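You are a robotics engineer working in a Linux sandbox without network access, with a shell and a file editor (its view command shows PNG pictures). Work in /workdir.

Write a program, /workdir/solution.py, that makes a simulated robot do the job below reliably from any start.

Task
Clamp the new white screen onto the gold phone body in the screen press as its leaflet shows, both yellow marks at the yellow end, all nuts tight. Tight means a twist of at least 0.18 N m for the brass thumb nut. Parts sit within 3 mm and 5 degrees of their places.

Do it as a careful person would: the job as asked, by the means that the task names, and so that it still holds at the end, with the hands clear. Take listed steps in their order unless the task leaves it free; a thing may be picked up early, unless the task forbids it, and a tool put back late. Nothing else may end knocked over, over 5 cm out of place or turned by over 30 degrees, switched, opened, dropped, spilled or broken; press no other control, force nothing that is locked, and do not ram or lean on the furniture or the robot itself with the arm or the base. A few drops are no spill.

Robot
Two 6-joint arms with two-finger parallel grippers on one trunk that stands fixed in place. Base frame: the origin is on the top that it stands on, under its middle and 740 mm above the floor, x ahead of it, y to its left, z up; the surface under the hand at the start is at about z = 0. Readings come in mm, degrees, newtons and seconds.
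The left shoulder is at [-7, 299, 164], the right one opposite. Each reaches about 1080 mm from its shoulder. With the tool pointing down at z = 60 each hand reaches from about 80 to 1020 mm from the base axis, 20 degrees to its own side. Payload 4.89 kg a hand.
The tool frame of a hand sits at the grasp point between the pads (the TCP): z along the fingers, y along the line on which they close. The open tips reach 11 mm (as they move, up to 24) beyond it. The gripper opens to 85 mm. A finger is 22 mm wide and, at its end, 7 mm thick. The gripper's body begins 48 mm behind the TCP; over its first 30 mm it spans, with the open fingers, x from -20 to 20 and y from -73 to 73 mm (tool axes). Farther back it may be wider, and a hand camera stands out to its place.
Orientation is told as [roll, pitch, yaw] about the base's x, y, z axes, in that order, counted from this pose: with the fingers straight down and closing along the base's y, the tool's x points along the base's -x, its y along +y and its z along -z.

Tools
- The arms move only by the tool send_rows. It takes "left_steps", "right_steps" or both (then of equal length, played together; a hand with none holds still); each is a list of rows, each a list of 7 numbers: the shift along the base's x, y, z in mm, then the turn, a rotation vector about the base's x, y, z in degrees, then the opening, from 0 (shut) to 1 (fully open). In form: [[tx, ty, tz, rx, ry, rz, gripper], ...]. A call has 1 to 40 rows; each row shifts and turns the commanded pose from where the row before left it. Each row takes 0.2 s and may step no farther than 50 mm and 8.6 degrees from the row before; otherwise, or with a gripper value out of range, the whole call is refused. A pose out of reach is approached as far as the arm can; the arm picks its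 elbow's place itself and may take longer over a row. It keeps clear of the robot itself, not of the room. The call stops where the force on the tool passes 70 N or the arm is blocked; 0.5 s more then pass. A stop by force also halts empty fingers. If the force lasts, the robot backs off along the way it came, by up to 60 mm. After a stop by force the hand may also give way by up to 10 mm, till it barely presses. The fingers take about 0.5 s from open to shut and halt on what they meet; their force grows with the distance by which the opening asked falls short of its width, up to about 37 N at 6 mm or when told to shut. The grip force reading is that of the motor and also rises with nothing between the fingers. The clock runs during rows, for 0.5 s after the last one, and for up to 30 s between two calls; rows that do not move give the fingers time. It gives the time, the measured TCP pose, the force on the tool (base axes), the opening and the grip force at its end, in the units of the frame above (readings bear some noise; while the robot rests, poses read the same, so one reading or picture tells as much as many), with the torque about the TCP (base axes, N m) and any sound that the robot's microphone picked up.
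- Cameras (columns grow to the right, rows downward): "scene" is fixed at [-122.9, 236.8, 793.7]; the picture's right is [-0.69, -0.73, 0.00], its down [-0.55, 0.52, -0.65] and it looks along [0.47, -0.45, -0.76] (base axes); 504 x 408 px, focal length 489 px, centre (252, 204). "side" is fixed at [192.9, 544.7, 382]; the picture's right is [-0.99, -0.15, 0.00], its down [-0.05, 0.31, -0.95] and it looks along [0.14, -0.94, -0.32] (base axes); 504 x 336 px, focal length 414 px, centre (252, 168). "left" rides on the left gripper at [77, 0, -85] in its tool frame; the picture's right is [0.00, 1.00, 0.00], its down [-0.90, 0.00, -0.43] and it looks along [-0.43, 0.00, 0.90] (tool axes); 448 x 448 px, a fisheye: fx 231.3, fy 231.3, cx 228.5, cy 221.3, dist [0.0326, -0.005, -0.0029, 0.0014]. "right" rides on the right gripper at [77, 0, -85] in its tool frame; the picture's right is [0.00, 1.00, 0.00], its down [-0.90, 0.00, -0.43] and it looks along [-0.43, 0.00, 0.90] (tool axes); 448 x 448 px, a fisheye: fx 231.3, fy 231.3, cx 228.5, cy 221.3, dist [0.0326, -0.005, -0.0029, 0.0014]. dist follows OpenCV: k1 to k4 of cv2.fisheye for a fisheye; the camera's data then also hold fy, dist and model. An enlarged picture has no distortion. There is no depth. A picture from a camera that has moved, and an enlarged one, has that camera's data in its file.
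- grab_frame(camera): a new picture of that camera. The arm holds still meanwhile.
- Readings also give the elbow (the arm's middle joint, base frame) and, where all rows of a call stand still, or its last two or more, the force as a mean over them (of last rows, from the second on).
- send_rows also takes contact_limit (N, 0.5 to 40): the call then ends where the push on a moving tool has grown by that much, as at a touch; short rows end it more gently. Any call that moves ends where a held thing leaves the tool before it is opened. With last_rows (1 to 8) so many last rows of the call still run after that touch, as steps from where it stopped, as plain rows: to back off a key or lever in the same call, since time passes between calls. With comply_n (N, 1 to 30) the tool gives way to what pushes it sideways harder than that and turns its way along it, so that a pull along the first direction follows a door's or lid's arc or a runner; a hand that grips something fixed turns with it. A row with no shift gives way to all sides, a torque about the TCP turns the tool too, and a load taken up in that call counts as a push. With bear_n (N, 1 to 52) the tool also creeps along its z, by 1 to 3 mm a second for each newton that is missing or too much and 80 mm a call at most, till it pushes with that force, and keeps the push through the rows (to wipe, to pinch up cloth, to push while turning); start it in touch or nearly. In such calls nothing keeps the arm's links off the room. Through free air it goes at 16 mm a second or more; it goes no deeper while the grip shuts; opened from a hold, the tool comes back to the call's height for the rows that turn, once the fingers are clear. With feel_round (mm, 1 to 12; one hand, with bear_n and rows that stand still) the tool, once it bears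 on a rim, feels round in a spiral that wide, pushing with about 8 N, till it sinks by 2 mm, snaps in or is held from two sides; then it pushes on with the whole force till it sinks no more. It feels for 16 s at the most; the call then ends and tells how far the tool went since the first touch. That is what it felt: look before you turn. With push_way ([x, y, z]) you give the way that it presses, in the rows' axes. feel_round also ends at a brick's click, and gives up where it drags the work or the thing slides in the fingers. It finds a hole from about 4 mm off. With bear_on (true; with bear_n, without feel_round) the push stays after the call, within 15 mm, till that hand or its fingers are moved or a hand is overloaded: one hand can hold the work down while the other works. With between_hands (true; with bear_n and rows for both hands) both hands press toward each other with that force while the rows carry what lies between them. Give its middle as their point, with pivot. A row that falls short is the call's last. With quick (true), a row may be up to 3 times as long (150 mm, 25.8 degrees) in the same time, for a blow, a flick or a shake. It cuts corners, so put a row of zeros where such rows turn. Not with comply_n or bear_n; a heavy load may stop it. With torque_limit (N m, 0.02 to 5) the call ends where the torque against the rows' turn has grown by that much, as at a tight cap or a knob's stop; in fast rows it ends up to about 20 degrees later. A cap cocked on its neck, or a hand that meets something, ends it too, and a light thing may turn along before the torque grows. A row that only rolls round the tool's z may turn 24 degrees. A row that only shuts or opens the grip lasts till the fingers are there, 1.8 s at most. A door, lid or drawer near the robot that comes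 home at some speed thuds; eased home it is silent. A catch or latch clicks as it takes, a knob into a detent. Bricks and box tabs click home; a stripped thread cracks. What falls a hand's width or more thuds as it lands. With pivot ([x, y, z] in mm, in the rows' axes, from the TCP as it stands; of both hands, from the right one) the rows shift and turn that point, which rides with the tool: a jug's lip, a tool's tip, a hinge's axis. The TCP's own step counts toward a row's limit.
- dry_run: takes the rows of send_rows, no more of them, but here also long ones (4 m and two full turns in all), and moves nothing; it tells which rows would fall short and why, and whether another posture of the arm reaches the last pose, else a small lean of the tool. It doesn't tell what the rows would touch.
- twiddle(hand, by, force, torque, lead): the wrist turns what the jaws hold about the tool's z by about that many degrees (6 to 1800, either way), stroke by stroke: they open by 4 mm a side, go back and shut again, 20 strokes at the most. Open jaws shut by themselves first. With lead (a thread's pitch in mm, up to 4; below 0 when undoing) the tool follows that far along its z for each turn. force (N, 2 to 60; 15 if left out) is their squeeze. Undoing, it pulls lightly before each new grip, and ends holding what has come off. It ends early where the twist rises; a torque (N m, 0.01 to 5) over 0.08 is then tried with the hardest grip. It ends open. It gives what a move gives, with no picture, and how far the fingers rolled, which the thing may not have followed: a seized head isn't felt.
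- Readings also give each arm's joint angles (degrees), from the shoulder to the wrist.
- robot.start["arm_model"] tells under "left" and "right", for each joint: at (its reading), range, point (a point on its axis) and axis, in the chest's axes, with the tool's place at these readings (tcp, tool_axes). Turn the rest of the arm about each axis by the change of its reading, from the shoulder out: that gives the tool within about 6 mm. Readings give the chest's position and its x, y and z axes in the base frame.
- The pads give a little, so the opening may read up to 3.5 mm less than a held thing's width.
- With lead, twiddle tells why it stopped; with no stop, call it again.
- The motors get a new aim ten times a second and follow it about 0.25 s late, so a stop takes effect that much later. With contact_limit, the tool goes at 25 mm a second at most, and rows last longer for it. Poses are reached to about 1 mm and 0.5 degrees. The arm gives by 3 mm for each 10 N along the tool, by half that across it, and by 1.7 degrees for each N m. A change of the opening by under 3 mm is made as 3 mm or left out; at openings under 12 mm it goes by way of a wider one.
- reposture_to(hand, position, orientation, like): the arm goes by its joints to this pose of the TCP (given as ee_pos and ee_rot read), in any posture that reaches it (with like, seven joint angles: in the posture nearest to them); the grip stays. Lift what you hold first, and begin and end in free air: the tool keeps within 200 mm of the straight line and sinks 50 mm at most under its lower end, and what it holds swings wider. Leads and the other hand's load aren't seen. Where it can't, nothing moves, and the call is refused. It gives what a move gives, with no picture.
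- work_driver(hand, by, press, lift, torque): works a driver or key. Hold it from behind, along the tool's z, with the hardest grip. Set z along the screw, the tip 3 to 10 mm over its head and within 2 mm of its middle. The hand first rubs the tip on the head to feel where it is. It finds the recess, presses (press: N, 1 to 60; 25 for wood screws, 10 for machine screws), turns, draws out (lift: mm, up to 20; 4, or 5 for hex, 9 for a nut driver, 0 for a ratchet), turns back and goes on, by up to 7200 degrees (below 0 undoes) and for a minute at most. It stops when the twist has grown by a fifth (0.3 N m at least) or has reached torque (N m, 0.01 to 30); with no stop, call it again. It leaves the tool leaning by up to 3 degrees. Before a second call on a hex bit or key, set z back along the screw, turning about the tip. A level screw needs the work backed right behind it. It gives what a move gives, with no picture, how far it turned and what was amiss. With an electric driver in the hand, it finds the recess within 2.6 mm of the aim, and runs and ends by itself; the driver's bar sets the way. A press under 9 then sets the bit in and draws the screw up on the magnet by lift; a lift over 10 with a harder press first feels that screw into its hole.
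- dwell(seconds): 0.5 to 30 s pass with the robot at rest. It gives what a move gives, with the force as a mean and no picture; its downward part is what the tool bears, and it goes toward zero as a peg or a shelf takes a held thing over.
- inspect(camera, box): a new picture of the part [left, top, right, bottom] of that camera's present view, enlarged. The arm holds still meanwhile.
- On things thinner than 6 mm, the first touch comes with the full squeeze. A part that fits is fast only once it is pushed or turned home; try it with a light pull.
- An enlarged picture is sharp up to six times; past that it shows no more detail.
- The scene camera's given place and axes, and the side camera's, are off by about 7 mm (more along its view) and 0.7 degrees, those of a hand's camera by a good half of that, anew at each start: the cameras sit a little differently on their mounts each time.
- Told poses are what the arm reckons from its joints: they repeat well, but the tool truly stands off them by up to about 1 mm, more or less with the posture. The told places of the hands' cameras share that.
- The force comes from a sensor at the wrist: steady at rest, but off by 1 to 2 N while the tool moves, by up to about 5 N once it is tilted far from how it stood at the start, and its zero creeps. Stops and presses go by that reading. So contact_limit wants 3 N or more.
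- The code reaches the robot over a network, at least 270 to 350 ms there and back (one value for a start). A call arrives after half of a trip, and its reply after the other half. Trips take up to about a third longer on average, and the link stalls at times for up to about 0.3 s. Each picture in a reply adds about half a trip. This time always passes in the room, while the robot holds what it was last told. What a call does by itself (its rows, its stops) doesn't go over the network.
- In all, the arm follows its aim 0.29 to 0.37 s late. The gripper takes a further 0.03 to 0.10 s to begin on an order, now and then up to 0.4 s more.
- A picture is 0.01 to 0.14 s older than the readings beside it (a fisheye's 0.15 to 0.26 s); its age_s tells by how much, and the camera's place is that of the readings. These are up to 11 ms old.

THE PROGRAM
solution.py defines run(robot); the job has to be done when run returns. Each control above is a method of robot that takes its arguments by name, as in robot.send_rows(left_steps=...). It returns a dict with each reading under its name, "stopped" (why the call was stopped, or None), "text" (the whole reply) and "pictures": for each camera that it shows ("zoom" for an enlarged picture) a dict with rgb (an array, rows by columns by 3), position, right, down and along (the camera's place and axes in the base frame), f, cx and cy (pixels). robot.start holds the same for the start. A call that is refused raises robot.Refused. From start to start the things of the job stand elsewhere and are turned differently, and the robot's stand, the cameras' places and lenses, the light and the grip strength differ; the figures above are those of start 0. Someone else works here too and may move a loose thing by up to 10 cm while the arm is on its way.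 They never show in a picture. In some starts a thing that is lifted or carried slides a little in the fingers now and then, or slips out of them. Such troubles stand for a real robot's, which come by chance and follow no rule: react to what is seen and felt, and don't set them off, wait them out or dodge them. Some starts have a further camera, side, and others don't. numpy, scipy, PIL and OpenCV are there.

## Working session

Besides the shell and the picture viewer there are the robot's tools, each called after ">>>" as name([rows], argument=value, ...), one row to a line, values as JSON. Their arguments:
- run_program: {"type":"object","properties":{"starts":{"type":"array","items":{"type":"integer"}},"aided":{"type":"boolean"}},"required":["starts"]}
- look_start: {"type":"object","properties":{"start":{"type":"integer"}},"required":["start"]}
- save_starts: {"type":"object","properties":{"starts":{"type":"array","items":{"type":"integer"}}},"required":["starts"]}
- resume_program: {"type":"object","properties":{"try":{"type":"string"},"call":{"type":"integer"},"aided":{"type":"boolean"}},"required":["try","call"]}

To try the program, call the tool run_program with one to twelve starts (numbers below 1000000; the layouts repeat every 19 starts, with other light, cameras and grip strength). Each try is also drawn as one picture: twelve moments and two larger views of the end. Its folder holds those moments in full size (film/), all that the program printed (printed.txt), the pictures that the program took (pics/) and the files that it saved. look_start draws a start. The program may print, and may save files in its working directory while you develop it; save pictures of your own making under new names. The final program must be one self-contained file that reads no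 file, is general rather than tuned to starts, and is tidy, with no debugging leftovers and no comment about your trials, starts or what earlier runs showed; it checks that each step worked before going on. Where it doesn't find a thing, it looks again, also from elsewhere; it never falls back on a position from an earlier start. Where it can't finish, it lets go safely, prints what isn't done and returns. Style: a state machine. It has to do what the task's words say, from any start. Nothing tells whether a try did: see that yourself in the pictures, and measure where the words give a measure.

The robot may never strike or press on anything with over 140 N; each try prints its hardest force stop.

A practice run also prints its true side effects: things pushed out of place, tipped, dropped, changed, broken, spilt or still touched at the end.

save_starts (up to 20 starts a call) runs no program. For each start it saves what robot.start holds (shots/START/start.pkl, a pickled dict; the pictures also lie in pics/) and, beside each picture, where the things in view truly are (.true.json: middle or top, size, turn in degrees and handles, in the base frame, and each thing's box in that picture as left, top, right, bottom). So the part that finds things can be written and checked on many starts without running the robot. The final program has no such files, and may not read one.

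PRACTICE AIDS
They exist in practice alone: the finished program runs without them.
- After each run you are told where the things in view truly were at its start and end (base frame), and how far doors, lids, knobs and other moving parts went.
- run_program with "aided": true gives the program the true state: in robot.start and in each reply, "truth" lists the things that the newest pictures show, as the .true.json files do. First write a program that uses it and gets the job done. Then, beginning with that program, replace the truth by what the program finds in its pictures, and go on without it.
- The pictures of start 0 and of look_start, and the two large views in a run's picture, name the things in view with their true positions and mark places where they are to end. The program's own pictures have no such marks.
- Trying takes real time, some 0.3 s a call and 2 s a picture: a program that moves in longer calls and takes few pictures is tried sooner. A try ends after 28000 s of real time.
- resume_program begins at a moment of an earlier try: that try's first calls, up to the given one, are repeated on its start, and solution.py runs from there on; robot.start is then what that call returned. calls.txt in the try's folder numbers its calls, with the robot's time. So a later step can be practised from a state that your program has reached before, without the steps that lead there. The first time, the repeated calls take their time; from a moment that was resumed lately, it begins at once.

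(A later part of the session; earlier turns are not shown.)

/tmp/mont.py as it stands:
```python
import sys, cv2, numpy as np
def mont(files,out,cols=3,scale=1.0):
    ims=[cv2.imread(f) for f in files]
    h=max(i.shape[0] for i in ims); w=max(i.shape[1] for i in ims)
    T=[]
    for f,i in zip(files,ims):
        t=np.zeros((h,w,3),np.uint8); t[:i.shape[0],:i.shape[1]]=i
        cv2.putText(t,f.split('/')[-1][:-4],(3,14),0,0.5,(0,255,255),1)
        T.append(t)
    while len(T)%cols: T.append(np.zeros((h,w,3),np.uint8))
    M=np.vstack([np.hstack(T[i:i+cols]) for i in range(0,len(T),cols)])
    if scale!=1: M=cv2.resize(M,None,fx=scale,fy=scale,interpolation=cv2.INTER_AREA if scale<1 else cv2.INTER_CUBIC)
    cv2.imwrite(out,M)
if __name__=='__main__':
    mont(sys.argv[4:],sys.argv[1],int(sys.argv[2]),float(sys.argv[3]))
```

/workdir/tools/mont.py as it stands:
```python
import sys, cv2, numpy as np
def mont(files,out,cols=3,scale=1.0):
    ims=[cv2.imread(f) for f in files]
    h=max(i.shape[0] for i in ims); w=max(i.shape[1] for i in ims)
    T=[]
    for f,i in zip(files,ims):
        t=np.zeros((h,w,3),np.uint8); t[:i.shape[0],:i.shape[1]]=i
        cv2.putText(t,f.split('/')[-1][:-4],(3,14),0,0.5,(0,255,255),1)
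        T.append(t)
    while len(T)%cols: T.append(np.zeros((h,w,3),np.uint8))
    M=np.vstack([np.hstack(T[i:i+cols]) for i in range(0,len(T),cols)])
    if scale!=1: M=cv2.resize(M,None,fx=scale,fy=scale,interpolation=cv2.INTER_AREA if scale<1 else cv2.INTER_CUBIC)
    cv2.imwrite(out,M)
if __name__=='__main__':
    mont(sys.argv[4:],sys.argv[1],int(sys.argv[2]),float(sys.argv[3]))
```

```bash
cd /workdir && ls && cat mk.sh && wc -l src/*.py tools/*.py && cat src/10_head.py src/20_geom.py src/25_things.py src/30_arm.py
```

```text
__pycache__
main.py
mk.sh
pics
runs
shots
solution.py
src
start0
tools
#!/bin/bash
# mk.sh [experiment.py] : builds solution.py
cd /workdir
cat src/*.py > main.py
if [ -n "$1" ]; then cat main.py tools/rec.py "$1" > solution.py; else cp main.py solution.py; fi
python3 -m py_compile solution.py && date
   13 src/10_head.py
   53 src/20_geom.py
  123 src/25_things.py
  151 src/30_arm.py
   65 src/40_view.py
  138 src/50_see.py
   15 tools/mont.py
   21 tools/off.py
   20 tools/rec.py
   45 tools/xlib.py
  644 total
"""Clamps the screen onto the phone body in the screen press.

The leaflet's order is: body, screen, pressure plate, four buffers, four thumb nuts.
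Lengths are in mm, angles in degrees, forces in N. A pose is the vector
[x, y, z, roll, pitch, yaw]; a frame is a 4 x 4 matrix.
"""
import itertools

import cv2
import numpy as np
from scipy.optimize import least_squares
from scipy.spatial.transform import Rotation


# ---------------------------------------------------------------- geometry

UP = np.array([0.0, 0.0, 1.0, 0.0, 0.0, 0.0])


class Trouble(Exception):
    """A step did not work out."""


def wrap(angle):
    return (angle + 180.0) % 360.0 - 180.0


def heading(vector):
    return float(np.degrees(np.arctan2(vector[1], vector[0])))


def direction(angle):
    return np.array([np.cos(np.radians(angle)), np.sin(np.radians(angle))])


def frame(pose):
    matrix = np.eye(4)
    matrix[:3, :3] = Rotation.from_euler("xyz", pose[3:], degrees=True).as_matrix()
    matrix[:3, 3] = pose[:3]
    return matrix


def pose_of(matrix):
    angles = Rotation.from_matrix(matrix[:3, :3]).as_euler("xyz", degrees=True)
    return np.r_[matrix[:3, 3], angles]


def flat(x, y, z=0.0, yaw=0.0):
    return frame([x, y, z, 0.0, 0.0, yaw])


def yaw_of(matrix):
    return heading(matrix[:2, 0])


def tilt_of(matrix):
    return float(np.degrees(np.arccos(np.clip(matrix[2, 2], -1.0, 1.0))))


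def moved(matrix, points):
    return np.asarray(points, float) @ matrix[:3, :3].T + matrix[:3, 3]


def inverse(matrix):
    return np.linalg.inv(matrix)


# ---------------------------------------------------------------- the things of the job

class Shape:
    """A level rectangle with rounded corners; a disc if the rounding is as large as it can be."""

    def __init__(self, half_x, half_y, rounding=0.0, x=0.0, y=0.0):
        self.half = np.array([half_x, half_y])
        self.rounding = rounding
        self.middle = np.array([x, y])

    def distance(self, points):
        """Distance from the outline, below 0 inside."""
        over = np.abs(points[..., :2] - self.middle) - self.half + self.rounding
        return np.linalg.norm(np.maximum(over, 0.0), axis=-1) + np.minimum(over.max(-1), 0.0) - self.rounding

    def outline(self):
        """Points on the straight sides (of a disc: all round) and the outward normals there."""
        if self.rounding >= self.half.max():
            normals = direction(np.linspace(0.0, 360.0, 24 if self.rounding < 6.0 else 60, endpoint=False)).T
            return self.middle + self.rounding * normals, normals
        points, normals = [], []
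        for axis, sign in itertools.product((0, 1), (-1.0, 1.0)):
            normal, along = sign * np.eye(2)[axis], np.eye(2)[1 - axis]
            span = self.half[1 - axis] - self.rounding - 1.2
            for offset in np.linspace(-span, span, int(0.8 * span) + 2):
                points.append(self.middle + self.half[axis] * normal + offset * along)
                normals.append(normal)
        return np.array(points), np.array(normals)


def disc(radius, x=0.0, y=0.0):
    return Shape(radius, radius, radius, x, y)


class Edge:
    """An outline at height z, inside which the picture has more of the tone than outside.

    With a foot, the outline is that of a block of one colour: where the camera
    sees the block's wall, the edge in the picture lies at the height of the foot.
    """

    def __init__(self, shape, z, tone, foot=None):
        points, normals = shape.outline()
        self.points = np.c_[points, np.full(len(points), z)]
        self.normals = np.c_[normals, np.zeros(len(points))]
        self.tone = np.array(tone, np.float32)
        self.foot = z if foot is None else foot


class Kind:
    """What a thing looks like. Its frame lies in the middle of its underside, x toward the yellow end."""

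    def __init__(self, name, shape, face, paint, edges, symmetry=360.0, rests_at=0.0, height=None):
        self.name = name
        self.shape = shape
        self.face = face
        self.paint = paint
        self.edges = edges
        self.symmetry = symmetry
        self.rests_at = rests_at
        self.height = height or face
        self.radius = float(np.linalg.norm(shape.half - shape.rounding) + shape.rounding)

    def corners(self, margin=0.0):
        x, y = self.shape.half + margin
        return np.array([[sx * x, sy * y, self.face] for sx in (-1, 1) for sy in (-1, 1)])


LIGHT, DARK = (0.33, 0.33, 0.33), (-0.33, -0.33, -0.33)
YELLOW, WARM, RED, GREEN = (0.5, 0.5, -1.0), (1.0, 0.0, -1.0), (1.0, -0.5, -0.5), (-1.0, 1.0, 0.0)
NOT_WARM, NOT_RED = (-1.0, 0.0, 1.0), (-1.0, 0.5, 0.5)
GROUND_RGB, MARK_RGB, HOLE_RGB = (105, 120, 135), (220, 182, 60), (35, 35, 38)

BED_TOP = 14.0
RIB_TOP = 17.0
COLLAR_TOP = 26.0
STUD_TOP = 57.0
STUDS = np.array([[50.0, 46.2], [-50.0, -46.2], [50.0, -46.2], [-50.0, 46.2]])
KNOB_RADIUS = 13.0

BED = Shape(85.0, 64.5, 5.0)
RIBS = [Shape(2.0, 15.0, 0.8, x=x) for x in (-64.2, 64.2)] + [Shape(15.0, 2.0, 0.8, y=y) for y in (-32.2, 32.2)]
LABEL = Shape(7.0, 30.0, 0.3, x=76.2)
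PRESS = Kind(
    "screen press", BED, BED_TOP,
    [(BED, (135, 135, 142)), (LABEL, (200, 168, 58)), *((rib, (60, 58, 58)) for rib in RIBS)],
    [Edge(LABEL, BED_TOP, YELLOW), *(Edge(rib, RIB_TOP, DARK, foot=BED_TOP) for rib in RIBS)])

MARK = Shape(4.65, 13.8, 0.5, x=52.6)
CASE, INSIDE = Shape(61.0, 29.0, 8.0), Shape(58.2, 26.2, 4.0)
BATTERY, STRIP = Shape(31.5, 22.0, 0.5, x=-11.0), Shape(3.5, 16.6, 0.3, x=-51.0)
BODY = Kind(
    "gold phone body", CASE, 6.0,
    [(CASE, (225, 200, 160)), (INSIDE, (90, 88, 92)), (Shape(14.0, 25.0, x=38.0), (120, 118, 115)),
     (BATTERY, (64, 62, 60)), (STRIP, (75, 120, 85)), (MARK, MARK_RGB)],
    [Edge(INSIDE, 6.0, DARK), Edge(BATTERY, 6.0, DARK), Edge(STRIP, 6.0, GREEN), Edge(MARK, 6.0, YELLOW)],
    height=7.0)

GLASS, DISPLAY = Shape(59.5, 27.5, 7.0), Shape(44.5, 24.5)
SCREEN = Kind(
    "new white screen", GLASS, 3.0,
    [(GLASS, (235, 232, 225)), (DISPLAY, (70, 70, 72)), (MARK, MARK_RGB)],
    [Edge(GLASS, 3.0, LIGHT), Edge(DISPLAY, 3.0, DARK), Edge(MARK, 3.0, YELLOW)],
    rests_at=13.0)

SHEET, HOLES = Shape(64.0, 58.0), [disc(4.0, *stud) for stud in STUDS]
PLATE = Kind(
    "red pressure plate", SHEET, 8.0,
    [(SHEET, (165, 65, 62)), (disc(KNOB_RADIUS), (85, 62, 60)), *((hole, HOLE_RGB) for hole in HOLES)],
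    [Edge(SHEET, 8.0, RED, foot=2.0), *(Edge(hole, 8.0, NOT_RED) for hole in HOLES)],
    symmetry=180.0, height=33.0)

BUFFER = Kind(
    "orange buffer", disc(8.0), 16.0,
    [(disc(8.0), (205, 105, 58)), (disc(3.5), (70, 42, 35))],
    [Edge(disc(8.0), 16.0, WARM), Edge(disc(3.5), 16.0, NOT_WARM)], symmetry=0.0)

NUT = Kind(
    "brass thumb nut", disc(12.3), 14.0,
    [(disc(12.3), (180, 140, 62)), (disc(3.1), HOLE_RGB)],
    [Edge(disc(12.0), 14.0, WARM), Edge(disc(3.1), 14.0, NOT_WARM)], symmetry=0.0)


# ---------------------------------------------------------------- arms

FULL_OPENING = 85.0
WRIST_LENGTH = 242.0
WRIST_OFFSET = 134.0
WRIST_LINK = 100.0
SHOULDER_HEIGHT = 164.0
ARM_REACH = 805.0
NEAREST_WRIST = 252.0
ROLL_LIMIT = 165.0


class Arm:
    """One arm with its gripper and hand camera. Poses are those of the TCP."""

    def __init__(self, robot, name):
        self.robot = robot
        self.name = name
        self.side = 1.0 if name == "right" else -1.0
        self.base = np.array(robot.start["arm_model"][name]["point"][0][:2], float)
        self.mount = np.zeros(6)
        self.read(robot.start)
        self.aim = self.pose.copy()
        self.opening = FULL_OPENING

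    def read(self, reply):
        self.reply = reply
        self.stopped = reply["stopped"]
        self.pose = self.unwound(np.r_[reply[self.name + "_ee_pos"], reply[self.name + "_ee_rot"]])
        self.force = np.array(reply[self.name + "_ft_force"], float)
        self.torque = np.array(reply[self.name + "_wrist_torque"], float)
        self.width = float(reply[self.name + "_width"])

    def wrist(self, pose):
        return moved(frame(pose), [0.0, 0.0, WRIST_LENGTH])

    def posture(self, pose):
        """Heading of the arm, the wrist's radius, the arm's stretch and the last joint's angle."""
        wrist = self.wrist(pose)
        radius = np.linalg.norm(wrist[:2] - self.base)
        swing = heading(wrist[:2] - self.base)
        swing -= self.side * np.degrees(np.arcsin(min(1.0, WRIST_OFFSET / max(radius, 1.0))))
        axes = frame(pose)[:3, :3]
        across = np.r_[direction(swing + 90.0), 0.0]
        link = np.cross(across, axes[:, 2])
        link /= np.linalg.norm(link)
        inner = wrist - WRIST_LINK * link - np.r_[self.base, SHOULDER_HEIGHT]
        stretch = np.hypot(inner[:2] @ direction(swing), inner[2])
        roll = np.degrees(np.arctan2(np.cross(link, axes[:, 0]) @ axes[:, 2], link @ axes[:, 0]))
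        return swing, radius, stretch, roll

    def unwound(self, pose):
        """The same pose, with the yaw that the last joint can turn to."""
        swing, _, _, roll = self.posture(pose)
        pose = np.array(pose, float)
        pose[5] = swing + roll + wrap(pose[5] - swing - roll)
        return pose

    def may_reach(self, pose):
        swing, radius, stretch, roll = self.posture(pose)
        return radius > NEAREST_WRIST and stretch < ARM_REACH and abs(roll) < ROLL_LIMIT and abs(swing) < 168.0

    def route(self, start, goal, height):
        """Waypoints up to the height, round the arm's own column, and down to the goal."""
        start, goal = self.unwound(start), self.unwound(goal)
        first, last = start.copy(), goal.copy()
        first[2], last[2] = max(start[2], height), max(goal[2], height)
        ends = [self.wrist(pose)[:2] - self.base for pose in (first, last)]
        angles = [heading(end) for end in ends]
        radii = [np.linalg.norm(end) for end in ends]
        count = int(abs(angles[1] - angles[0]) // 15.0) + 1
        points = [first]
        for share in np.arange(1, count) / count:
            pose = first + share * (last - first)
            radius = np.linalg.norm(ends[0] + share * (ends[1] - ends[0]))
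            radius = max(radius, min(330.0, radii[0] + share * (radii[1] - radii[0]) + 25.0))
            wrist = self.base + radius * direction(angles[0] + share * (angles[1] - angles[0]))
            pose[:2] += wrist - self.wrist(pose)[:2]
            points.append(pose)
        return points + [last, goal]

    def rows(self, points, step, turn):
        rows, before = [], self.aim
        for point in points:
            point = self.unwound(point)
            span = point - before
            count = int(np.ceil(max(np.linalg.norm(span[:3]) / step, np.linalg.norm(span[3:]) / turn) - 1e-6))
            poses = [before + span * k / count for k in range(count + 1)] if count else []
            for a, b in zip(poses, poses[1:]):
                spin = Rotation.from_matrix(frame(b)[:3, :3] @ frame(a)[:3, :3].T).as_rotvec(degrees=True)
                rows.append([*map(float, b[:3] - a[:3]), *map(float, spin), self.opening / FULL_OPENING])
            before = point
        return rows

    def still(self, count):
        return [[0.0] * 6 + [self.opening / FULL_OPENING]] * count

    def can_follow(self, points):
        rows = self.rows(points, 2000.0, 60.0)
        try:
            return not rows or "fall short" not in self.robot.dry_run(**{self.name + "_steps": rows})["text"]
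        except self.robot.Refused:
            return False

    def send(self, rows, **options):
        self.read(self.robot.send_rows(**{self.name + "_steps": rows}, **options))

    def follow(self, points, step=35.0, **options):
        """Moves through the points; tells whether the last one was reached without a stop."""
        rows = self.rows(points, step, 8.0) + self.still(1)
        for first in range(0, len(rows), 40):
            self.send(rows[first:first + 40], **options)
            if self.stopped:
                break
        goal = self.unwound(points[-1])
        arrived = not self.stopped and np.abs(self.pose - goal).max() < 6.0
        self.aim = goal if arrived else self.pose.copy()
        return arrived

    def go(self, points, step=35.0):
        if not self.follow(points, step):
            raise Trouble(f"the {self.name} arm did not arrive ({self.stopped})")

    def travel(self, goal, height):
        self.go(self.route(self.aim, goal, height))

    def set_opening(self, opening, rows=2):
        self.opening = float(np.clip(opening, 0.0, FULL_OPENING))
        self.send(self.still(rows))

    def view(self):
        return View(self.robot.grab_frame(camera=self.name)["pictures"][self.name], self)

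    def zoom(self, points):
        """An enlarged picture that holds these points."""
        camera = frame(self.pose) @ CAMERA_IN_HAND @ frame(self.mount)
        lens = self.robot.start["pictures"][self.name]
        pixels = project(lens, moved(inverse(camera), points))
        size = lens["rgb"].shape[0]
        low, high = np.clip(pixels.min(0), 0, size), np.clip(pixels.max(0), 0, size)
        side = int(np.clip((high - low).max(), size / 6.0, 0.75 * size))
        left, top = (int(v) for v in np.clip((low + high - side) / 2.0, 0, size - side))
        reply = self.robot.inspect(camera=self.name, box=[left, top, left + side, top + side])
        return View(reply["pictures"]["zoom"], self)


def tip_depth(opening):
    """How far the fingertips reach beyond the TCP."""
    return float(np.interp(opening, [0.0, 20.0, 40.0, 60.0, 85.0], [24.0, 23.7, 22.0, 18.5, 11.0]))
```

```bash
cd /workdir && cat src/40_view.py src/50_see.py tools/rec.py tools/off.py; cat /tmp/e.py
```

```text
# ---------------------------------------------------------------- pictures

CAMERA_IN_HAND = np.array([[0.0, 0.9026, 0.4305, -77.0],
                           [1.0, 0.0, 0.0, 0.0],
                           [0.0, 0.4305, -0.9026, 85.0],
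                           [0.0, 0.0, 0.0, 1.0]])


def project(lens, points):
    """Pixels of points that are given in the camera's frame."""
    if lens.get("model") != "fisheye":
        plane = points[..., :2] / np.maximum(points[..., 2:], 1e-3)
    else:
        radius = np.maximum(np.hypot(points[..., 0], points[..., 1]), 1e-9)
        angle = np.minimum(np.arctan2(radius, points[..., 2]), 1.5)
        bent = angle * np.polyval([*lens["dist"][::-1], 1.0], angle ** 2)
        plane = points[..., :2] * (bent / radius)[..., None]
    return plane * [lens["f"], lens.get("fy", lens["f"])] + [lens["cx"] - 0.5, lens["cy"] - 0.5]


def tones(rgb):
    """Brightness, warmth (red over blue) and redness (red over green), all logarithmic."""
    logs = np.log(np.asarray(rgb, np.float32) + 14.0)
    return np.stack([logs.mean(-1), logs[..., 0] - logs[..., 2], logs[..., 0] - logs[..., 1]], -1)


class View:
    """A picture of a hand camera, with the pose of the hand that took it."""

    def __init__(self, picture, arm):
        self.lens = picture
        self.arm = arm
        self.rgb = np.asarray(picture["rgb"], np.float32)
        self.hand = frame(arm.pose)
        self.opening = arm.width
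        self.told = np.eye(4)
        self.told[:3] = np.array([picture[key] for key in ("right", "down", "along", "position")], float).T

    def camera(self):
        return self.told @ frame(self.arm.mount)

    def pixels(self, points):
        return project(self.lens, moved(inverse(self.camera()), points))

    def holds(self, pixels, margin=1.0):
        size = np.array(self.rgb.shape[1::-1])
        inside = np.all((pixels >= margin) & (pixels <= size - 1 - margin), -1)
        if self.lens.get("model") == "fisheye":
            inside &= np.linalg.norm(pixels - [self.lens["cx"], self.lens["cy"]], axis=-1) < 1.08 * self.lens["f"]
        return inside

    def sample(self, pixels, image=None):
        pixels = pixels.astype(np.float32)
        image = self.rgb if image is None else image
        return cv2.remap(image, pixels[..., 0], pixels[..., 1], cv2.INTER_LINEAR, borderMode=cv2.BORDER_REPLICATE)

    def from_above(self, place, half, grain):
        """The picture as it falls on the xy plane of a frame: colours, where they are valid, and the points."""
        xs, ys = (np.arange(-int(h / grain), int(h / grain) + 1) * grain for h in half)
        points = moved(place, np.stack([*np.meshgrid(xs, ys), np.zeros((len(ys), len(xs)))], -1))
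        pixels = self.pixels(points)
        spread = 0.4 * grain * self.lens["f"] / np.linalg.norm(place[:3, 3] - self.camera()[:3, 3])
        return self.sample(pixels, cv2.GaussianBlur(self.rgb, (0, 0), max(spread, 0.3))), self.holds(pixels), points


# ---------------------------------------------------------------- finding and measuring

def template(kind, yaw, grain):
    """The tones of a thing seen from above, and the weight of each pixel."""
    border = 5.0
    count = int((kind.radius + border) / grain) + 1
    axis = np.arange(-count, count + 1) * grain
    points = np.stack(np.meshgrid(axis, axis), -1) @ flat(0.0, 0.0, yaw=yaw)[:2, :2]
    rgb = np.full(points.shape[:2] + (3,), GROUND_RGB, np.float32)
    for shape, colour in kind.paint:
        rgb += np.clip(0.5 - shape.distance(points) / grain, 0.0, 1.0)[..., None] * (colour - rgb)
    outside = kind.shape.distance(points)
    weight = np.where(outside < 0.0, 1.0, 1.0 if kind.symmetry == 0.0 else 0.4) * (outside < border)
    return tones(cv2.GaussianBlur(rgb, (0, 0), 0.7)), (weight / weight.sum()).astype(np.float32)


def search(view, kind, around, span, grain, yaws=None, least=0.45):
    """Places within a span round a frame where the picture looks like the thing: (score, frame), best first."""
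    if yaws is None:
        yaws = np.arange(0.0, kind.symmetry, 6.0) if kind.symmetry else [0.0]
    half = span + kind.radius + 5.0
    rgb, valid, points = view.from_above(around @ flat(0.0, 0.0, kind.face), (half, half), grain)
    if not valid.any():
        return []
    emphasis = np.float32([0.6 if kind.symmetry == 0.0 else 1.0, 1.0, 1.4])
    image, valid = tones(rgb) * emphasis, valid.astype(np.float32)
    layers = np.dstack([image, (image ** 2).sum(-1)])
    best, best_yaw = np.full(valid.shape, -1.0), np.zeros(valid.shape)
    for yaw in yaws:
        pattern, weight = template(kind, yaw, grain)
        pattern = pattern * emphasis
        pattern -= (pattern * weight[..., None]).sum((0, 1))
        shared = sum(cv2.filter2D(image[..., c], -1, pattern[..., c] * weight) for c in range(3))
        means = cv2.filter2D(layers, -1, weight)
        spread = means[..., 3] - (means[..., :3] ** 2).sum(-1) + ((pattern ** 2).sum(-1) * weight).sum()
        score = 2.0 * shared / spread * (cv2.filter2D(valid, -1, weight) > 0.85)
        best_yaw[score > best] = yaw
        best = np.maximum(best, score)
    best[np.abs(moved(inverse(around), points)[..., :2]).max(-1) > span] = -1.0
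    found = []
    while best.max() > least and len(found) < 30:
        at = np.unravel_index(best.argmax(), best.shape)
        place = around @ flat(*moved(inverse(around), points[at])[:2], yaw=best_yaw[at])
        found.append((float(best[at]), place))
        best[np.linalg.norm(points - points[at], axis=-1) < 1.6 * kind.shape.half.min()] = -1.0
    return found


def hidden_by_fingers(view, points):
    """Tells for each point whether a finger stands between it and the camera."""
    to_hand = inverse(view.hand)
    eye = moved(to_hand, view.camera()[:3, 3])
    rays = moved(to_hand, points) - eye
    rays[np.abs(rays) < 1e-9] = 1e-9
    inner, hidden = view.opening / 2.0, np.zeros(len(points), bool)
    low, high = np.array([-12.5, inner - 1.5, -tip_depth(view.opening) - 1.0]), np.array([12.5, inner + 16.0, 60.0])
    for mirror in ([1.0, 1.0, 1.0], [1.0, -1.0, 1.0]):
        shares = np.sort([(low * mirror - eye) / rays, (high * mirror - eye) / rays], axis=0)
        hidden |= shares[0].max(-1) < np.minimum(shares[1].min(-1), 1.0)
    return hidden


def trace(view, kind, place, reach):
    """Looks up to `reach` mm across each edge of the thing for that edge in the picture.

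    Gives the model's points, the pixels found for them, the edges' normals in
    the picture scaled to mm, and how many points should have been in sight.
    """
    eye = moved(inverse(place), view.camera()[:3, 3])
    parts, expected = [], 0
    for edge in kind.edges:
        points = edge.points.copy()
        points[((eye - points) * edge.normals).sum(1) > 0.0, 2] = edge.foot
        world = moved(place, points)
        pixels = view.pixels(world)
        along = view.pixels(moved(place, points + 0.1 * np.cross(edge.normals, [0.0, 0.0, 1.0]))) - pixels
        along /= np.linalg.norm(along, axis=1, keepdims=True)
        outward = view.pixels(moved(place, points + 0.1 * edge.normals)) - pixels
        across = along[:, ::-1] * [1.0, -1.0]
        scale = (outward * across).sum(1) / 0.1
        across, scale = across * np.sign(scale)[:, None], np.abs(scale)
        seen = view.holds(pixels, 4.0) & ~hidden_by_fingers(view, world)
        if not seen.any():
            continue
        expected += seen.sum()
        width = max(2.0, reach * np.median(scale[seen]))
        steps = np.arange(-int(2.0 * width) - 6, int(2.0 * width) + 7) * 0.5
        lines = pixels[:, None] + steps[None, :, None] * across[:, None]
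        image = view.rgb @ edge.tone
        profile = sum(view.sample(lines + k * along[:, None], image) for k in (-2, -1, 0, 1, 2)) / 5.0
        fall = -2.0 * np.gradient(cv2.GaussianBlur(profile, (7, 1), 1.2), axis=1)
        peak = 6 + (fall * np.exp(-0.5 * (steps / width) ** 2))[:, 6:-6].argmax(1)
        each = np.arange(len(points))
        for _ in range(3):
            peak = peak - 1 + np.stack([fall[each, peak + k] for k in (-1, 0, 1)], 1).argmax(1)
        before, top, after = (fall[each, peak + k] for k in (-1, 0, 1))
        shift = steps[peak] + 0.25 * (before - after) / np.minimum(before - 2.0 * top + after, -1e-6)
        good = seen & (top > max(2.5, 0.25 * np.median(top[seen]))) & (top >= before) & (top >= after)
        parts.append((points[good], (pixels + shift[:, None] * across)[good], (across / scale[:, None])[good]))
    if not parts:
        return np.zeros((0, 3)), np.zeros((0, 2)), np.zeros((0, 2)), 0
    return (*(np.concatenate(column) for column in zip(*parts)), expected)


def measure(views, kind, place, freedom, reaches=(2.5, 1.2, 0.6, 0.4), mount_of=None):
    """Fits the thing's edges to the pictures. Gives its frame and the share of its edges that agree.

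    `freedom` tells how far each of the six numbers of its pose may be off. With `mount_of`,
    the way in which that arm's camera sits on its mount is fitted too.
    """
    slack = np.r_[freedom, [8.0] * 3 + [1.0] * 3 if mount_of else []]
    free = slack > 0.0
    values = np.r_[np.zeros(6), mount_of.mount if mount_of else []]
    lift = flat(0.0, 0.0, kind.face)

    def apply(guess):
        values[free] = guess
        if mount_of:
            mount_of.mount = values[6:].copy()
        return place @ lift @ frame(values[:6]) @ inverse(lift)

    def misses(guess, traces):
        where = apply(guess)
        return np.concatenate([((view.pixels(moved(where, points)) - pixels) * normals).sum(1)
                               for view, (points, pixels, normals, _) in zip(views, traces)])

    for reach in reaches:
        traces = [trace(view, kind, apply(values[free]), reach) for view in views]
        if sum(len(found[0]) for found in traces) < 16:
            return place, 0.0
        soft = reach / 4.0
        fit = least_squares(lambda guess: np.r_[misses(guess, traces), 0.3 * soft * guess / slack[free]],
                            values[free], loss="cauchy", f_scale=soft, max_nfev=25)
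        apply(fit.x)
    agree = (np.abs(misses(fit.x, traces)) < 0.35).sum()
    return apply(fit.x), float(agree / sum(found[3] for found in traces))


import pickle, time, traceback
class Rec:
    def __init__(s,robot):
        s._r=robot; s.start=robot.start; s.Refused=robot.Refused; s.log=[]; s.truth=robot.start.get('truth')
    def __getattr__(s,n):
        f=getattr(s._r,n)
        def g(**k):
            o=f(**k); s.log.append((n,k,o))
            if o.get('truth') is not None: s.truth=o['truth']
            return o
        return g
    def save(s): pickle.dump((s.start,s.log),open('log.pkl','wb'))
def show(a,tag=''):
    print(tag,'t',a.reply['time'],a.pose.round(1).tolist(),'aim',(a.aim-a.pose).round(1).tolist(),'F',a.force.tolist(),'T',a.torque.tolist(),'w',a.width,a.reply[a.name+'_grasp_force'],a.stopped or '')
def run(robot):
    r=Rec(robot)
    try: exp(r)
    except Exception: traceback.print_exc(file=__import__('sys').stdout)
    r.save()
import sys,pickle,glob; sys.path.insert(0,'/workdir')
from main import *
import main as M
np.set_printoptions(suppress=True,precision=2,linewidth=170)
class FR:
    def __init__(s,st): s.start=st
def load(run):
    st,log=pickle.load(open(f'/workdir/runs/{run}/log.pkl','rb'))
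    arms={h:Arm(FR(st),h) for h in('left','right')}; V=[]
    for i,(n,k,o) in enumerate(log):
        if 'right_ee_pos' in o:
            for a in arms.values(): a.read(o)
        if n in('inspect','grab_frame') and k['camera'] in arms:
            v=View(list(o['pictures'].values())[0],arms[k['camera']]); v.call=i+1; v.truth=o.get('truth'); V.append(v)
    return st,log,arms,V
def grid(ims,out,cols):
    h=max(i.shape[0] for i in ims); w=max(i.shape[1] for i in ims); T=[]
    for i in ims:
        t=np.zeros((h,w,3),np.uint8); t[:i.shape[0],:i.shape[1]]=np.clip(i,0,255); T.append(t)
    while len(T)%cols: T.append(np.zeros((h,w,3),np.uint8))
    cv2.imwrite(out,np.vstack([np.hstack(T[i:i+cols]) for i in range(0,len(T),cols)])[:,:,::-1])
def exp(robot):
    L,R=Arm(robot,'left'),Arm(robot,'right')
    L.travel(np.array([400,430,380,0,0,0.]),380)
    best=[]
    for th in (-65,-15,25,58):
        R.travel(np.r_[R.base+430*direction(th),330,0,15,th],330); v=R.view()
        if th>0: best+=search(v,PRESS,flat(350,-100),200,3.0)
    P=max(best,key=lambda b:b[0])[1]; V=[]
    def at(x,y,z,yaw,lean=0): return pose_of(P@frame([x,y,z,0,lean,yaw]))
    for yaw in (-90,0,90,180):
        R.travel(pose_of(P@flat(0,0,0,yaw)@flat(45,0,105)),100); V.append(R.zoom(moved(P,PRESS.corners())))
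    P=search(V[0],PRESS,P,15,1.0,np.arange(-6,7,1.))[0][1]
    for v in V:
        Q=search(v,PRESS,P,15,1.0,np.arange(-3,4,1.))[0][1]; print(pose_of(Q).round(1))
    P,sup=measure(V,PRESS,P,[10,10,0,0,0,5],(8,5,2.5,1.2,.6,.4),mount_of=R)
    print(pose_of(P).round(2),sup,R.mount.round(2))
    for a in ((0,0,280,0),(0,0,180,90),(-60,0,100,0),(100,60,120,0),(60,-80,120,0),(0,0,120,0,-35),(0,0,120,90,-35),(0,0,120,-90,-35),(90,0,130,0,40),(0,90,130,90,40)):
        R.travel(at(*a),100); R.zoom(moved(P,PRESS.corners()))
    def touch(pose,w,z0,z1,tag):
        R.set_opening(w,4)
        pose=np.array(pose,float); pose[2]=z0+tip_depth(w); R.travel(pose,100); show(R,'pre')
        pose[2]=z1+tip_depth(w)
        R.follow([pose],step=0.5,contact_limit=4); show(R,tag)
        R.read(robot.dwell(seconds=0.6)); show(R,'   dwell')
        R.follow([R.aim-1.0*UP]); R.read(robot.dwell(seconds=0.6)); show(R,'   deeper')
    for w in (0,16,25,40,55,70,85): touch(at(0,0,0,-90),w,BED_TOP+5,BED_TOP-8,'bed w%d'%w)
    touch(at(0,32.2,0,0),0,RIB_TOP+5,RIB_TOP-8,'rib')
    touch(at(50,46.2+3,0,0),0,STUD_TOP+5,STUD_TOP-8,'stud')
    touch(at(0,120,0,0),0,5,-8,'mat')
    touch([170,-120,0,0,0,0],0,5,-8,'table')
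    R.set_opening(85,4)
    for t in robot.start['truth']:
        kind={k.name:k for k in (BODY,SCREEN,PLATE)}.get(t['name'])
        if not kind: continue
        Q=flat(*t['centre'][:2],kind.rests_at,t['yaw']+90)
        if kind is PLATE: touch(pose_of(Q@flat(30,30,0,-90)),0,13,0,'plate');touch(pose_of(Q@flat(0,0,0,-90)),0,38,25,'knob')
        if kind is BODY: touch(pose_of(Q@flat(0,0,0,180)),0,12,0,'body');touch(pose_of(Q@flat(0,30,0,180)),0,12,0,'rim')
        if kind is SCREEN: touch(pose_of(Q),0,21,8,'screen')
        R.set_opening(85,4)
        for dx,z,lean,yaw in ((50,90,0,0),(70,200,0,0),(0,70,0,0),(0,100,-20,0),(50,100,0,80),(70,80,30,0)):
            p=np.r_[Q[:2,3]+dx*direction(yaw),z,0,lean,yaw]
            if R.may_reach(p): R.travel(p,90); R.zoom(moved(Q,kind.corners(5)))
    R.travel(at(0,0,200,0),200)
```

View /workdir/start0/pics/000_scene.png

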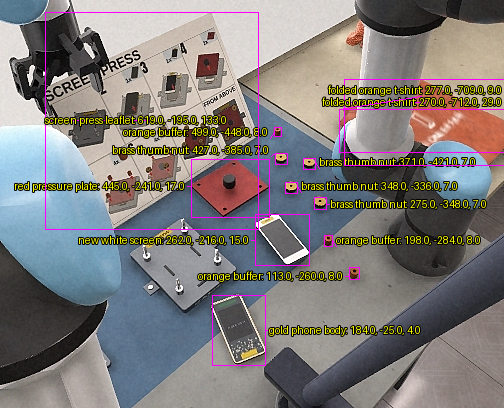

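```bash
cd /workdir && ls runs runs/008_start0 runs/008_start0/pics pics; cat runs/008_start0/calls.txt | cut -c1-150 | head -60; cat shots/0/pics/000_scene.true.json | head -c 2500
```

```text
pics:
lay0.png
lay1.png
m.png

runs:
002_start0
003_start0
004_start0
005_start0
006_start0
007_start0
007_start1
007_start2
007_start3
007_start4
007_start5
007_start6
007_start7
007_start8
007_start9
008_start0

runs/008_start0:
calls.txt
film
film.png
log.pkl
pics
printed.txt
solution.py

runs/008_start0/pics:
000_left.json
000_left.png
000_right.json
000_right.png
000_scene.json
000_scene.png
000_side.json
000_side.png
004_right.json
004_right.png
006_right.json
006_right.png
009_right.json
009_right.png
011_right.json
011_right.png
015_zoom.json
015_zoom.png
017_zoom.json
017_zoom.png
020_zoom.json
020_zoom.png
022_zoom.json
022_zoom.png
025_zoom.json
025_zoom.png
027_zoom.json
027_zoom.png
030_zoom.json
030_zoom.png
032_zoom.json
032_zoom.png
035_zoom.json
035_zoom.png
037_zoom.json
037_zoom.png
040_zoom.json
040_zoom.png
043_zoom.json
043_zoom.png
045_zoom.json
045_zoom.png
048_zoom.json
048_zoom.png
1 4.6 s send_rows
2 7.6 s send_rows
3 7.9 s grab_frame
4 11.7 s send_rows
5 12.0 s grab_frame
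6 15.1 s send_rows
7 15.5 s grab_frame
8 20.0 s send_rows
9 20.3 s grab_frame
10 26.9 s send_rows
11 27.2 s inspect
12 31.0 s send_rows
13 31.3 s inspect
14 35.0 s send_rows
15 35.4 s inspect
16 39.1 s send_rows
17 39.4 s inspect
18 49.3 s send_rows
19 49.7 s inspect
20 53.4 s send_rows
21 53.7 s inspect
22 57.5 s send_rows
23 57.8 s inspect
24 60.1 s send_rows
25 60.5 s inspect
26 62.8 s send_rows
27 63.2 s inspect
28 65.7 s send_rows
29 66.0 s inspect
30 69.8 s send_rows
31 70.1 s inspect
32 76.2 s send_rows
33 76.6 s inspect
34 81.1 s send_rows
35 81.4 s inspect
36 85.2 s send_rows
37 85.5 s inspect
38 87.8 s send_rows
39 94.2 s send_rows
40 98.2 s send_rows
41 99.6 s dwell
42 101.0 s send_rows
43 102.4 s dwell
44 104.6 s send_rows
45 106.8 s send_rows
46 110.0 s send_rows
47 111.5 s dwell
48 112.8 s send_rows
49 114.3 s dwell
50 116.2 s send_rows
51 118.4 s send_rows
52 122.1 s send_rows
53 123.5 s dwell
54 124.9 s send_rows
55 126.3 s dwell
56 128.3 s send_rows
57 130.5 s send_rows
58 134.2 s send_rows
59 135.6 s dwell
60 137.0 s send_rows
{"time_s": 0.0, "things": [{"name": "gold phone body", "centre": [184.0, -25.0, 4.0], "size": [58.0, 122.0, 7.0], "yaw": 69.0, "tilt": 0, "foot_top_z": [0.0, 7.0], "box": [212, 295, 265, 365]}, {"name": "new white screen", "centre": [262.0, -216.0, 15.0], "size": [55.0, 119.0, 3.0], "yaw": -102.0, "tilt": 0, "foot_top_z": [13.0, 16.0], "box": [255, 214, 309, 265]}, {"name": "red pressure plate", "centre": [445.0, -241.0, 17.0], "size": [116.0, 128.0, 33.0], "yaw": -3.0, "tilt": 0, "foot_top_z": [0.0, 33.0], "box": [191, 159, 269, 217]}, {"name": "orange buffer", "centre": [113.0, -260.0, 8.0], "size": [16.0, 16.0, 16.0], "yaw": 50.0, "tilt": 0, "foot_top_z": [0.0, 16.0], "box": [349, 267, 359, 279]}, {"name": "orange buffer", "centre":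 [301.0, -443.0, 8.0], "size": [16.0, 16.0, 16.0], "yaw": -139.0, "tilt": 0, "foot_top_z": [0.0, 16.0]}, {"name": "orange buffer", "centre": [499.0, -448.0, 8.0], "size": [16.0, 16.0, 16.0], "yaw": -133.0, "tilt": 0, "foot_top_z": [0.0, 16.0], "box": [274, 127, 281, 136]}, {"name": "orange buffer", "centre": [198.0, -284.0, 8.0], "size": [16.0, 16.0, 16.0], "yaw": -59.0, "tilt": 0, "foot_top_z": [0.0, 16.0], "box": [324, 235, 332, 246]}, {"name": "brass thumb nut", "centre": [275.0, -348.0, 7.0], "size": [25.0, 25.0, 14.0], "yaw": 87.0, "tilt": 0, "foot_top_z": [0.0, 14.0], "box": [314, 197, 326, 209]}, {"name": "brass thumb nut", "centre": [371.0, -421.0, 7.0], "size": [25.0, 25.0, 14.0], "yaw": 67.0, "tilt": 0, "foot_top_z": [0.0, 14.0], "box": [303, 158, 315, 169]}, {"name": "brass thumb nut", "centre": [348.0, -336.0, 7.0], "size": [25.0, 25.0, 14.0], "yaw": 21.0, "tilt": 0, "foot_top_z": [0.0, 14.0], "box": [285, 182, 297, 193]}, {"name": "brass thumb nut", "centre": [427.0, -385.0, 7.0], "size": [25.0, 25.0, 14.0], "yaw": -118.0, "tilt": 0, "foot_top_z": [0.0, 14.0], "box": [275, 153, 287, 164]}, {"name": "screen press leaflet", "centre": [619.0, -195.0, 133.0], "size": [420.0, 193.0, 265.0], "yaw": -90.0, "tilt": 0, "foot_top_z": [0.0, 265.0], "box": [45, 12, 258, 229]}, {"name": "folded orange t-shirt", "centre": [270.0, -712.0, 29.0], "size": [286.0, 372.0, 20.0], "yaw": -89.0, "tilt": 0, "foot_top_z": [16.0, 41.0], "box": [344, 79, 504, 165]}, {"name": "folded orange t-shirt", "centre": [277.0, -709.0, 9.0], "size": [286.0, 372.0, 20.0], "yaw": -91.0, "tilt": 0, "foot_top_z": [-4.0, 22.0], "box": [339, 109, 504, 152]}, {"name": "rear housing", "centre": [356.0, 220.0, 14.0], "size": [56.0, 126.0, 11.0], "yaw": -90.0
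```

```bash
cd /workdir && python3 tools/mont.py pics/m.png 4 1 runs/008_start0/pics/0{15,17,20,22,25,27,30,32,35,37,40,43}_zoom.png
```

```text
(no output)
```

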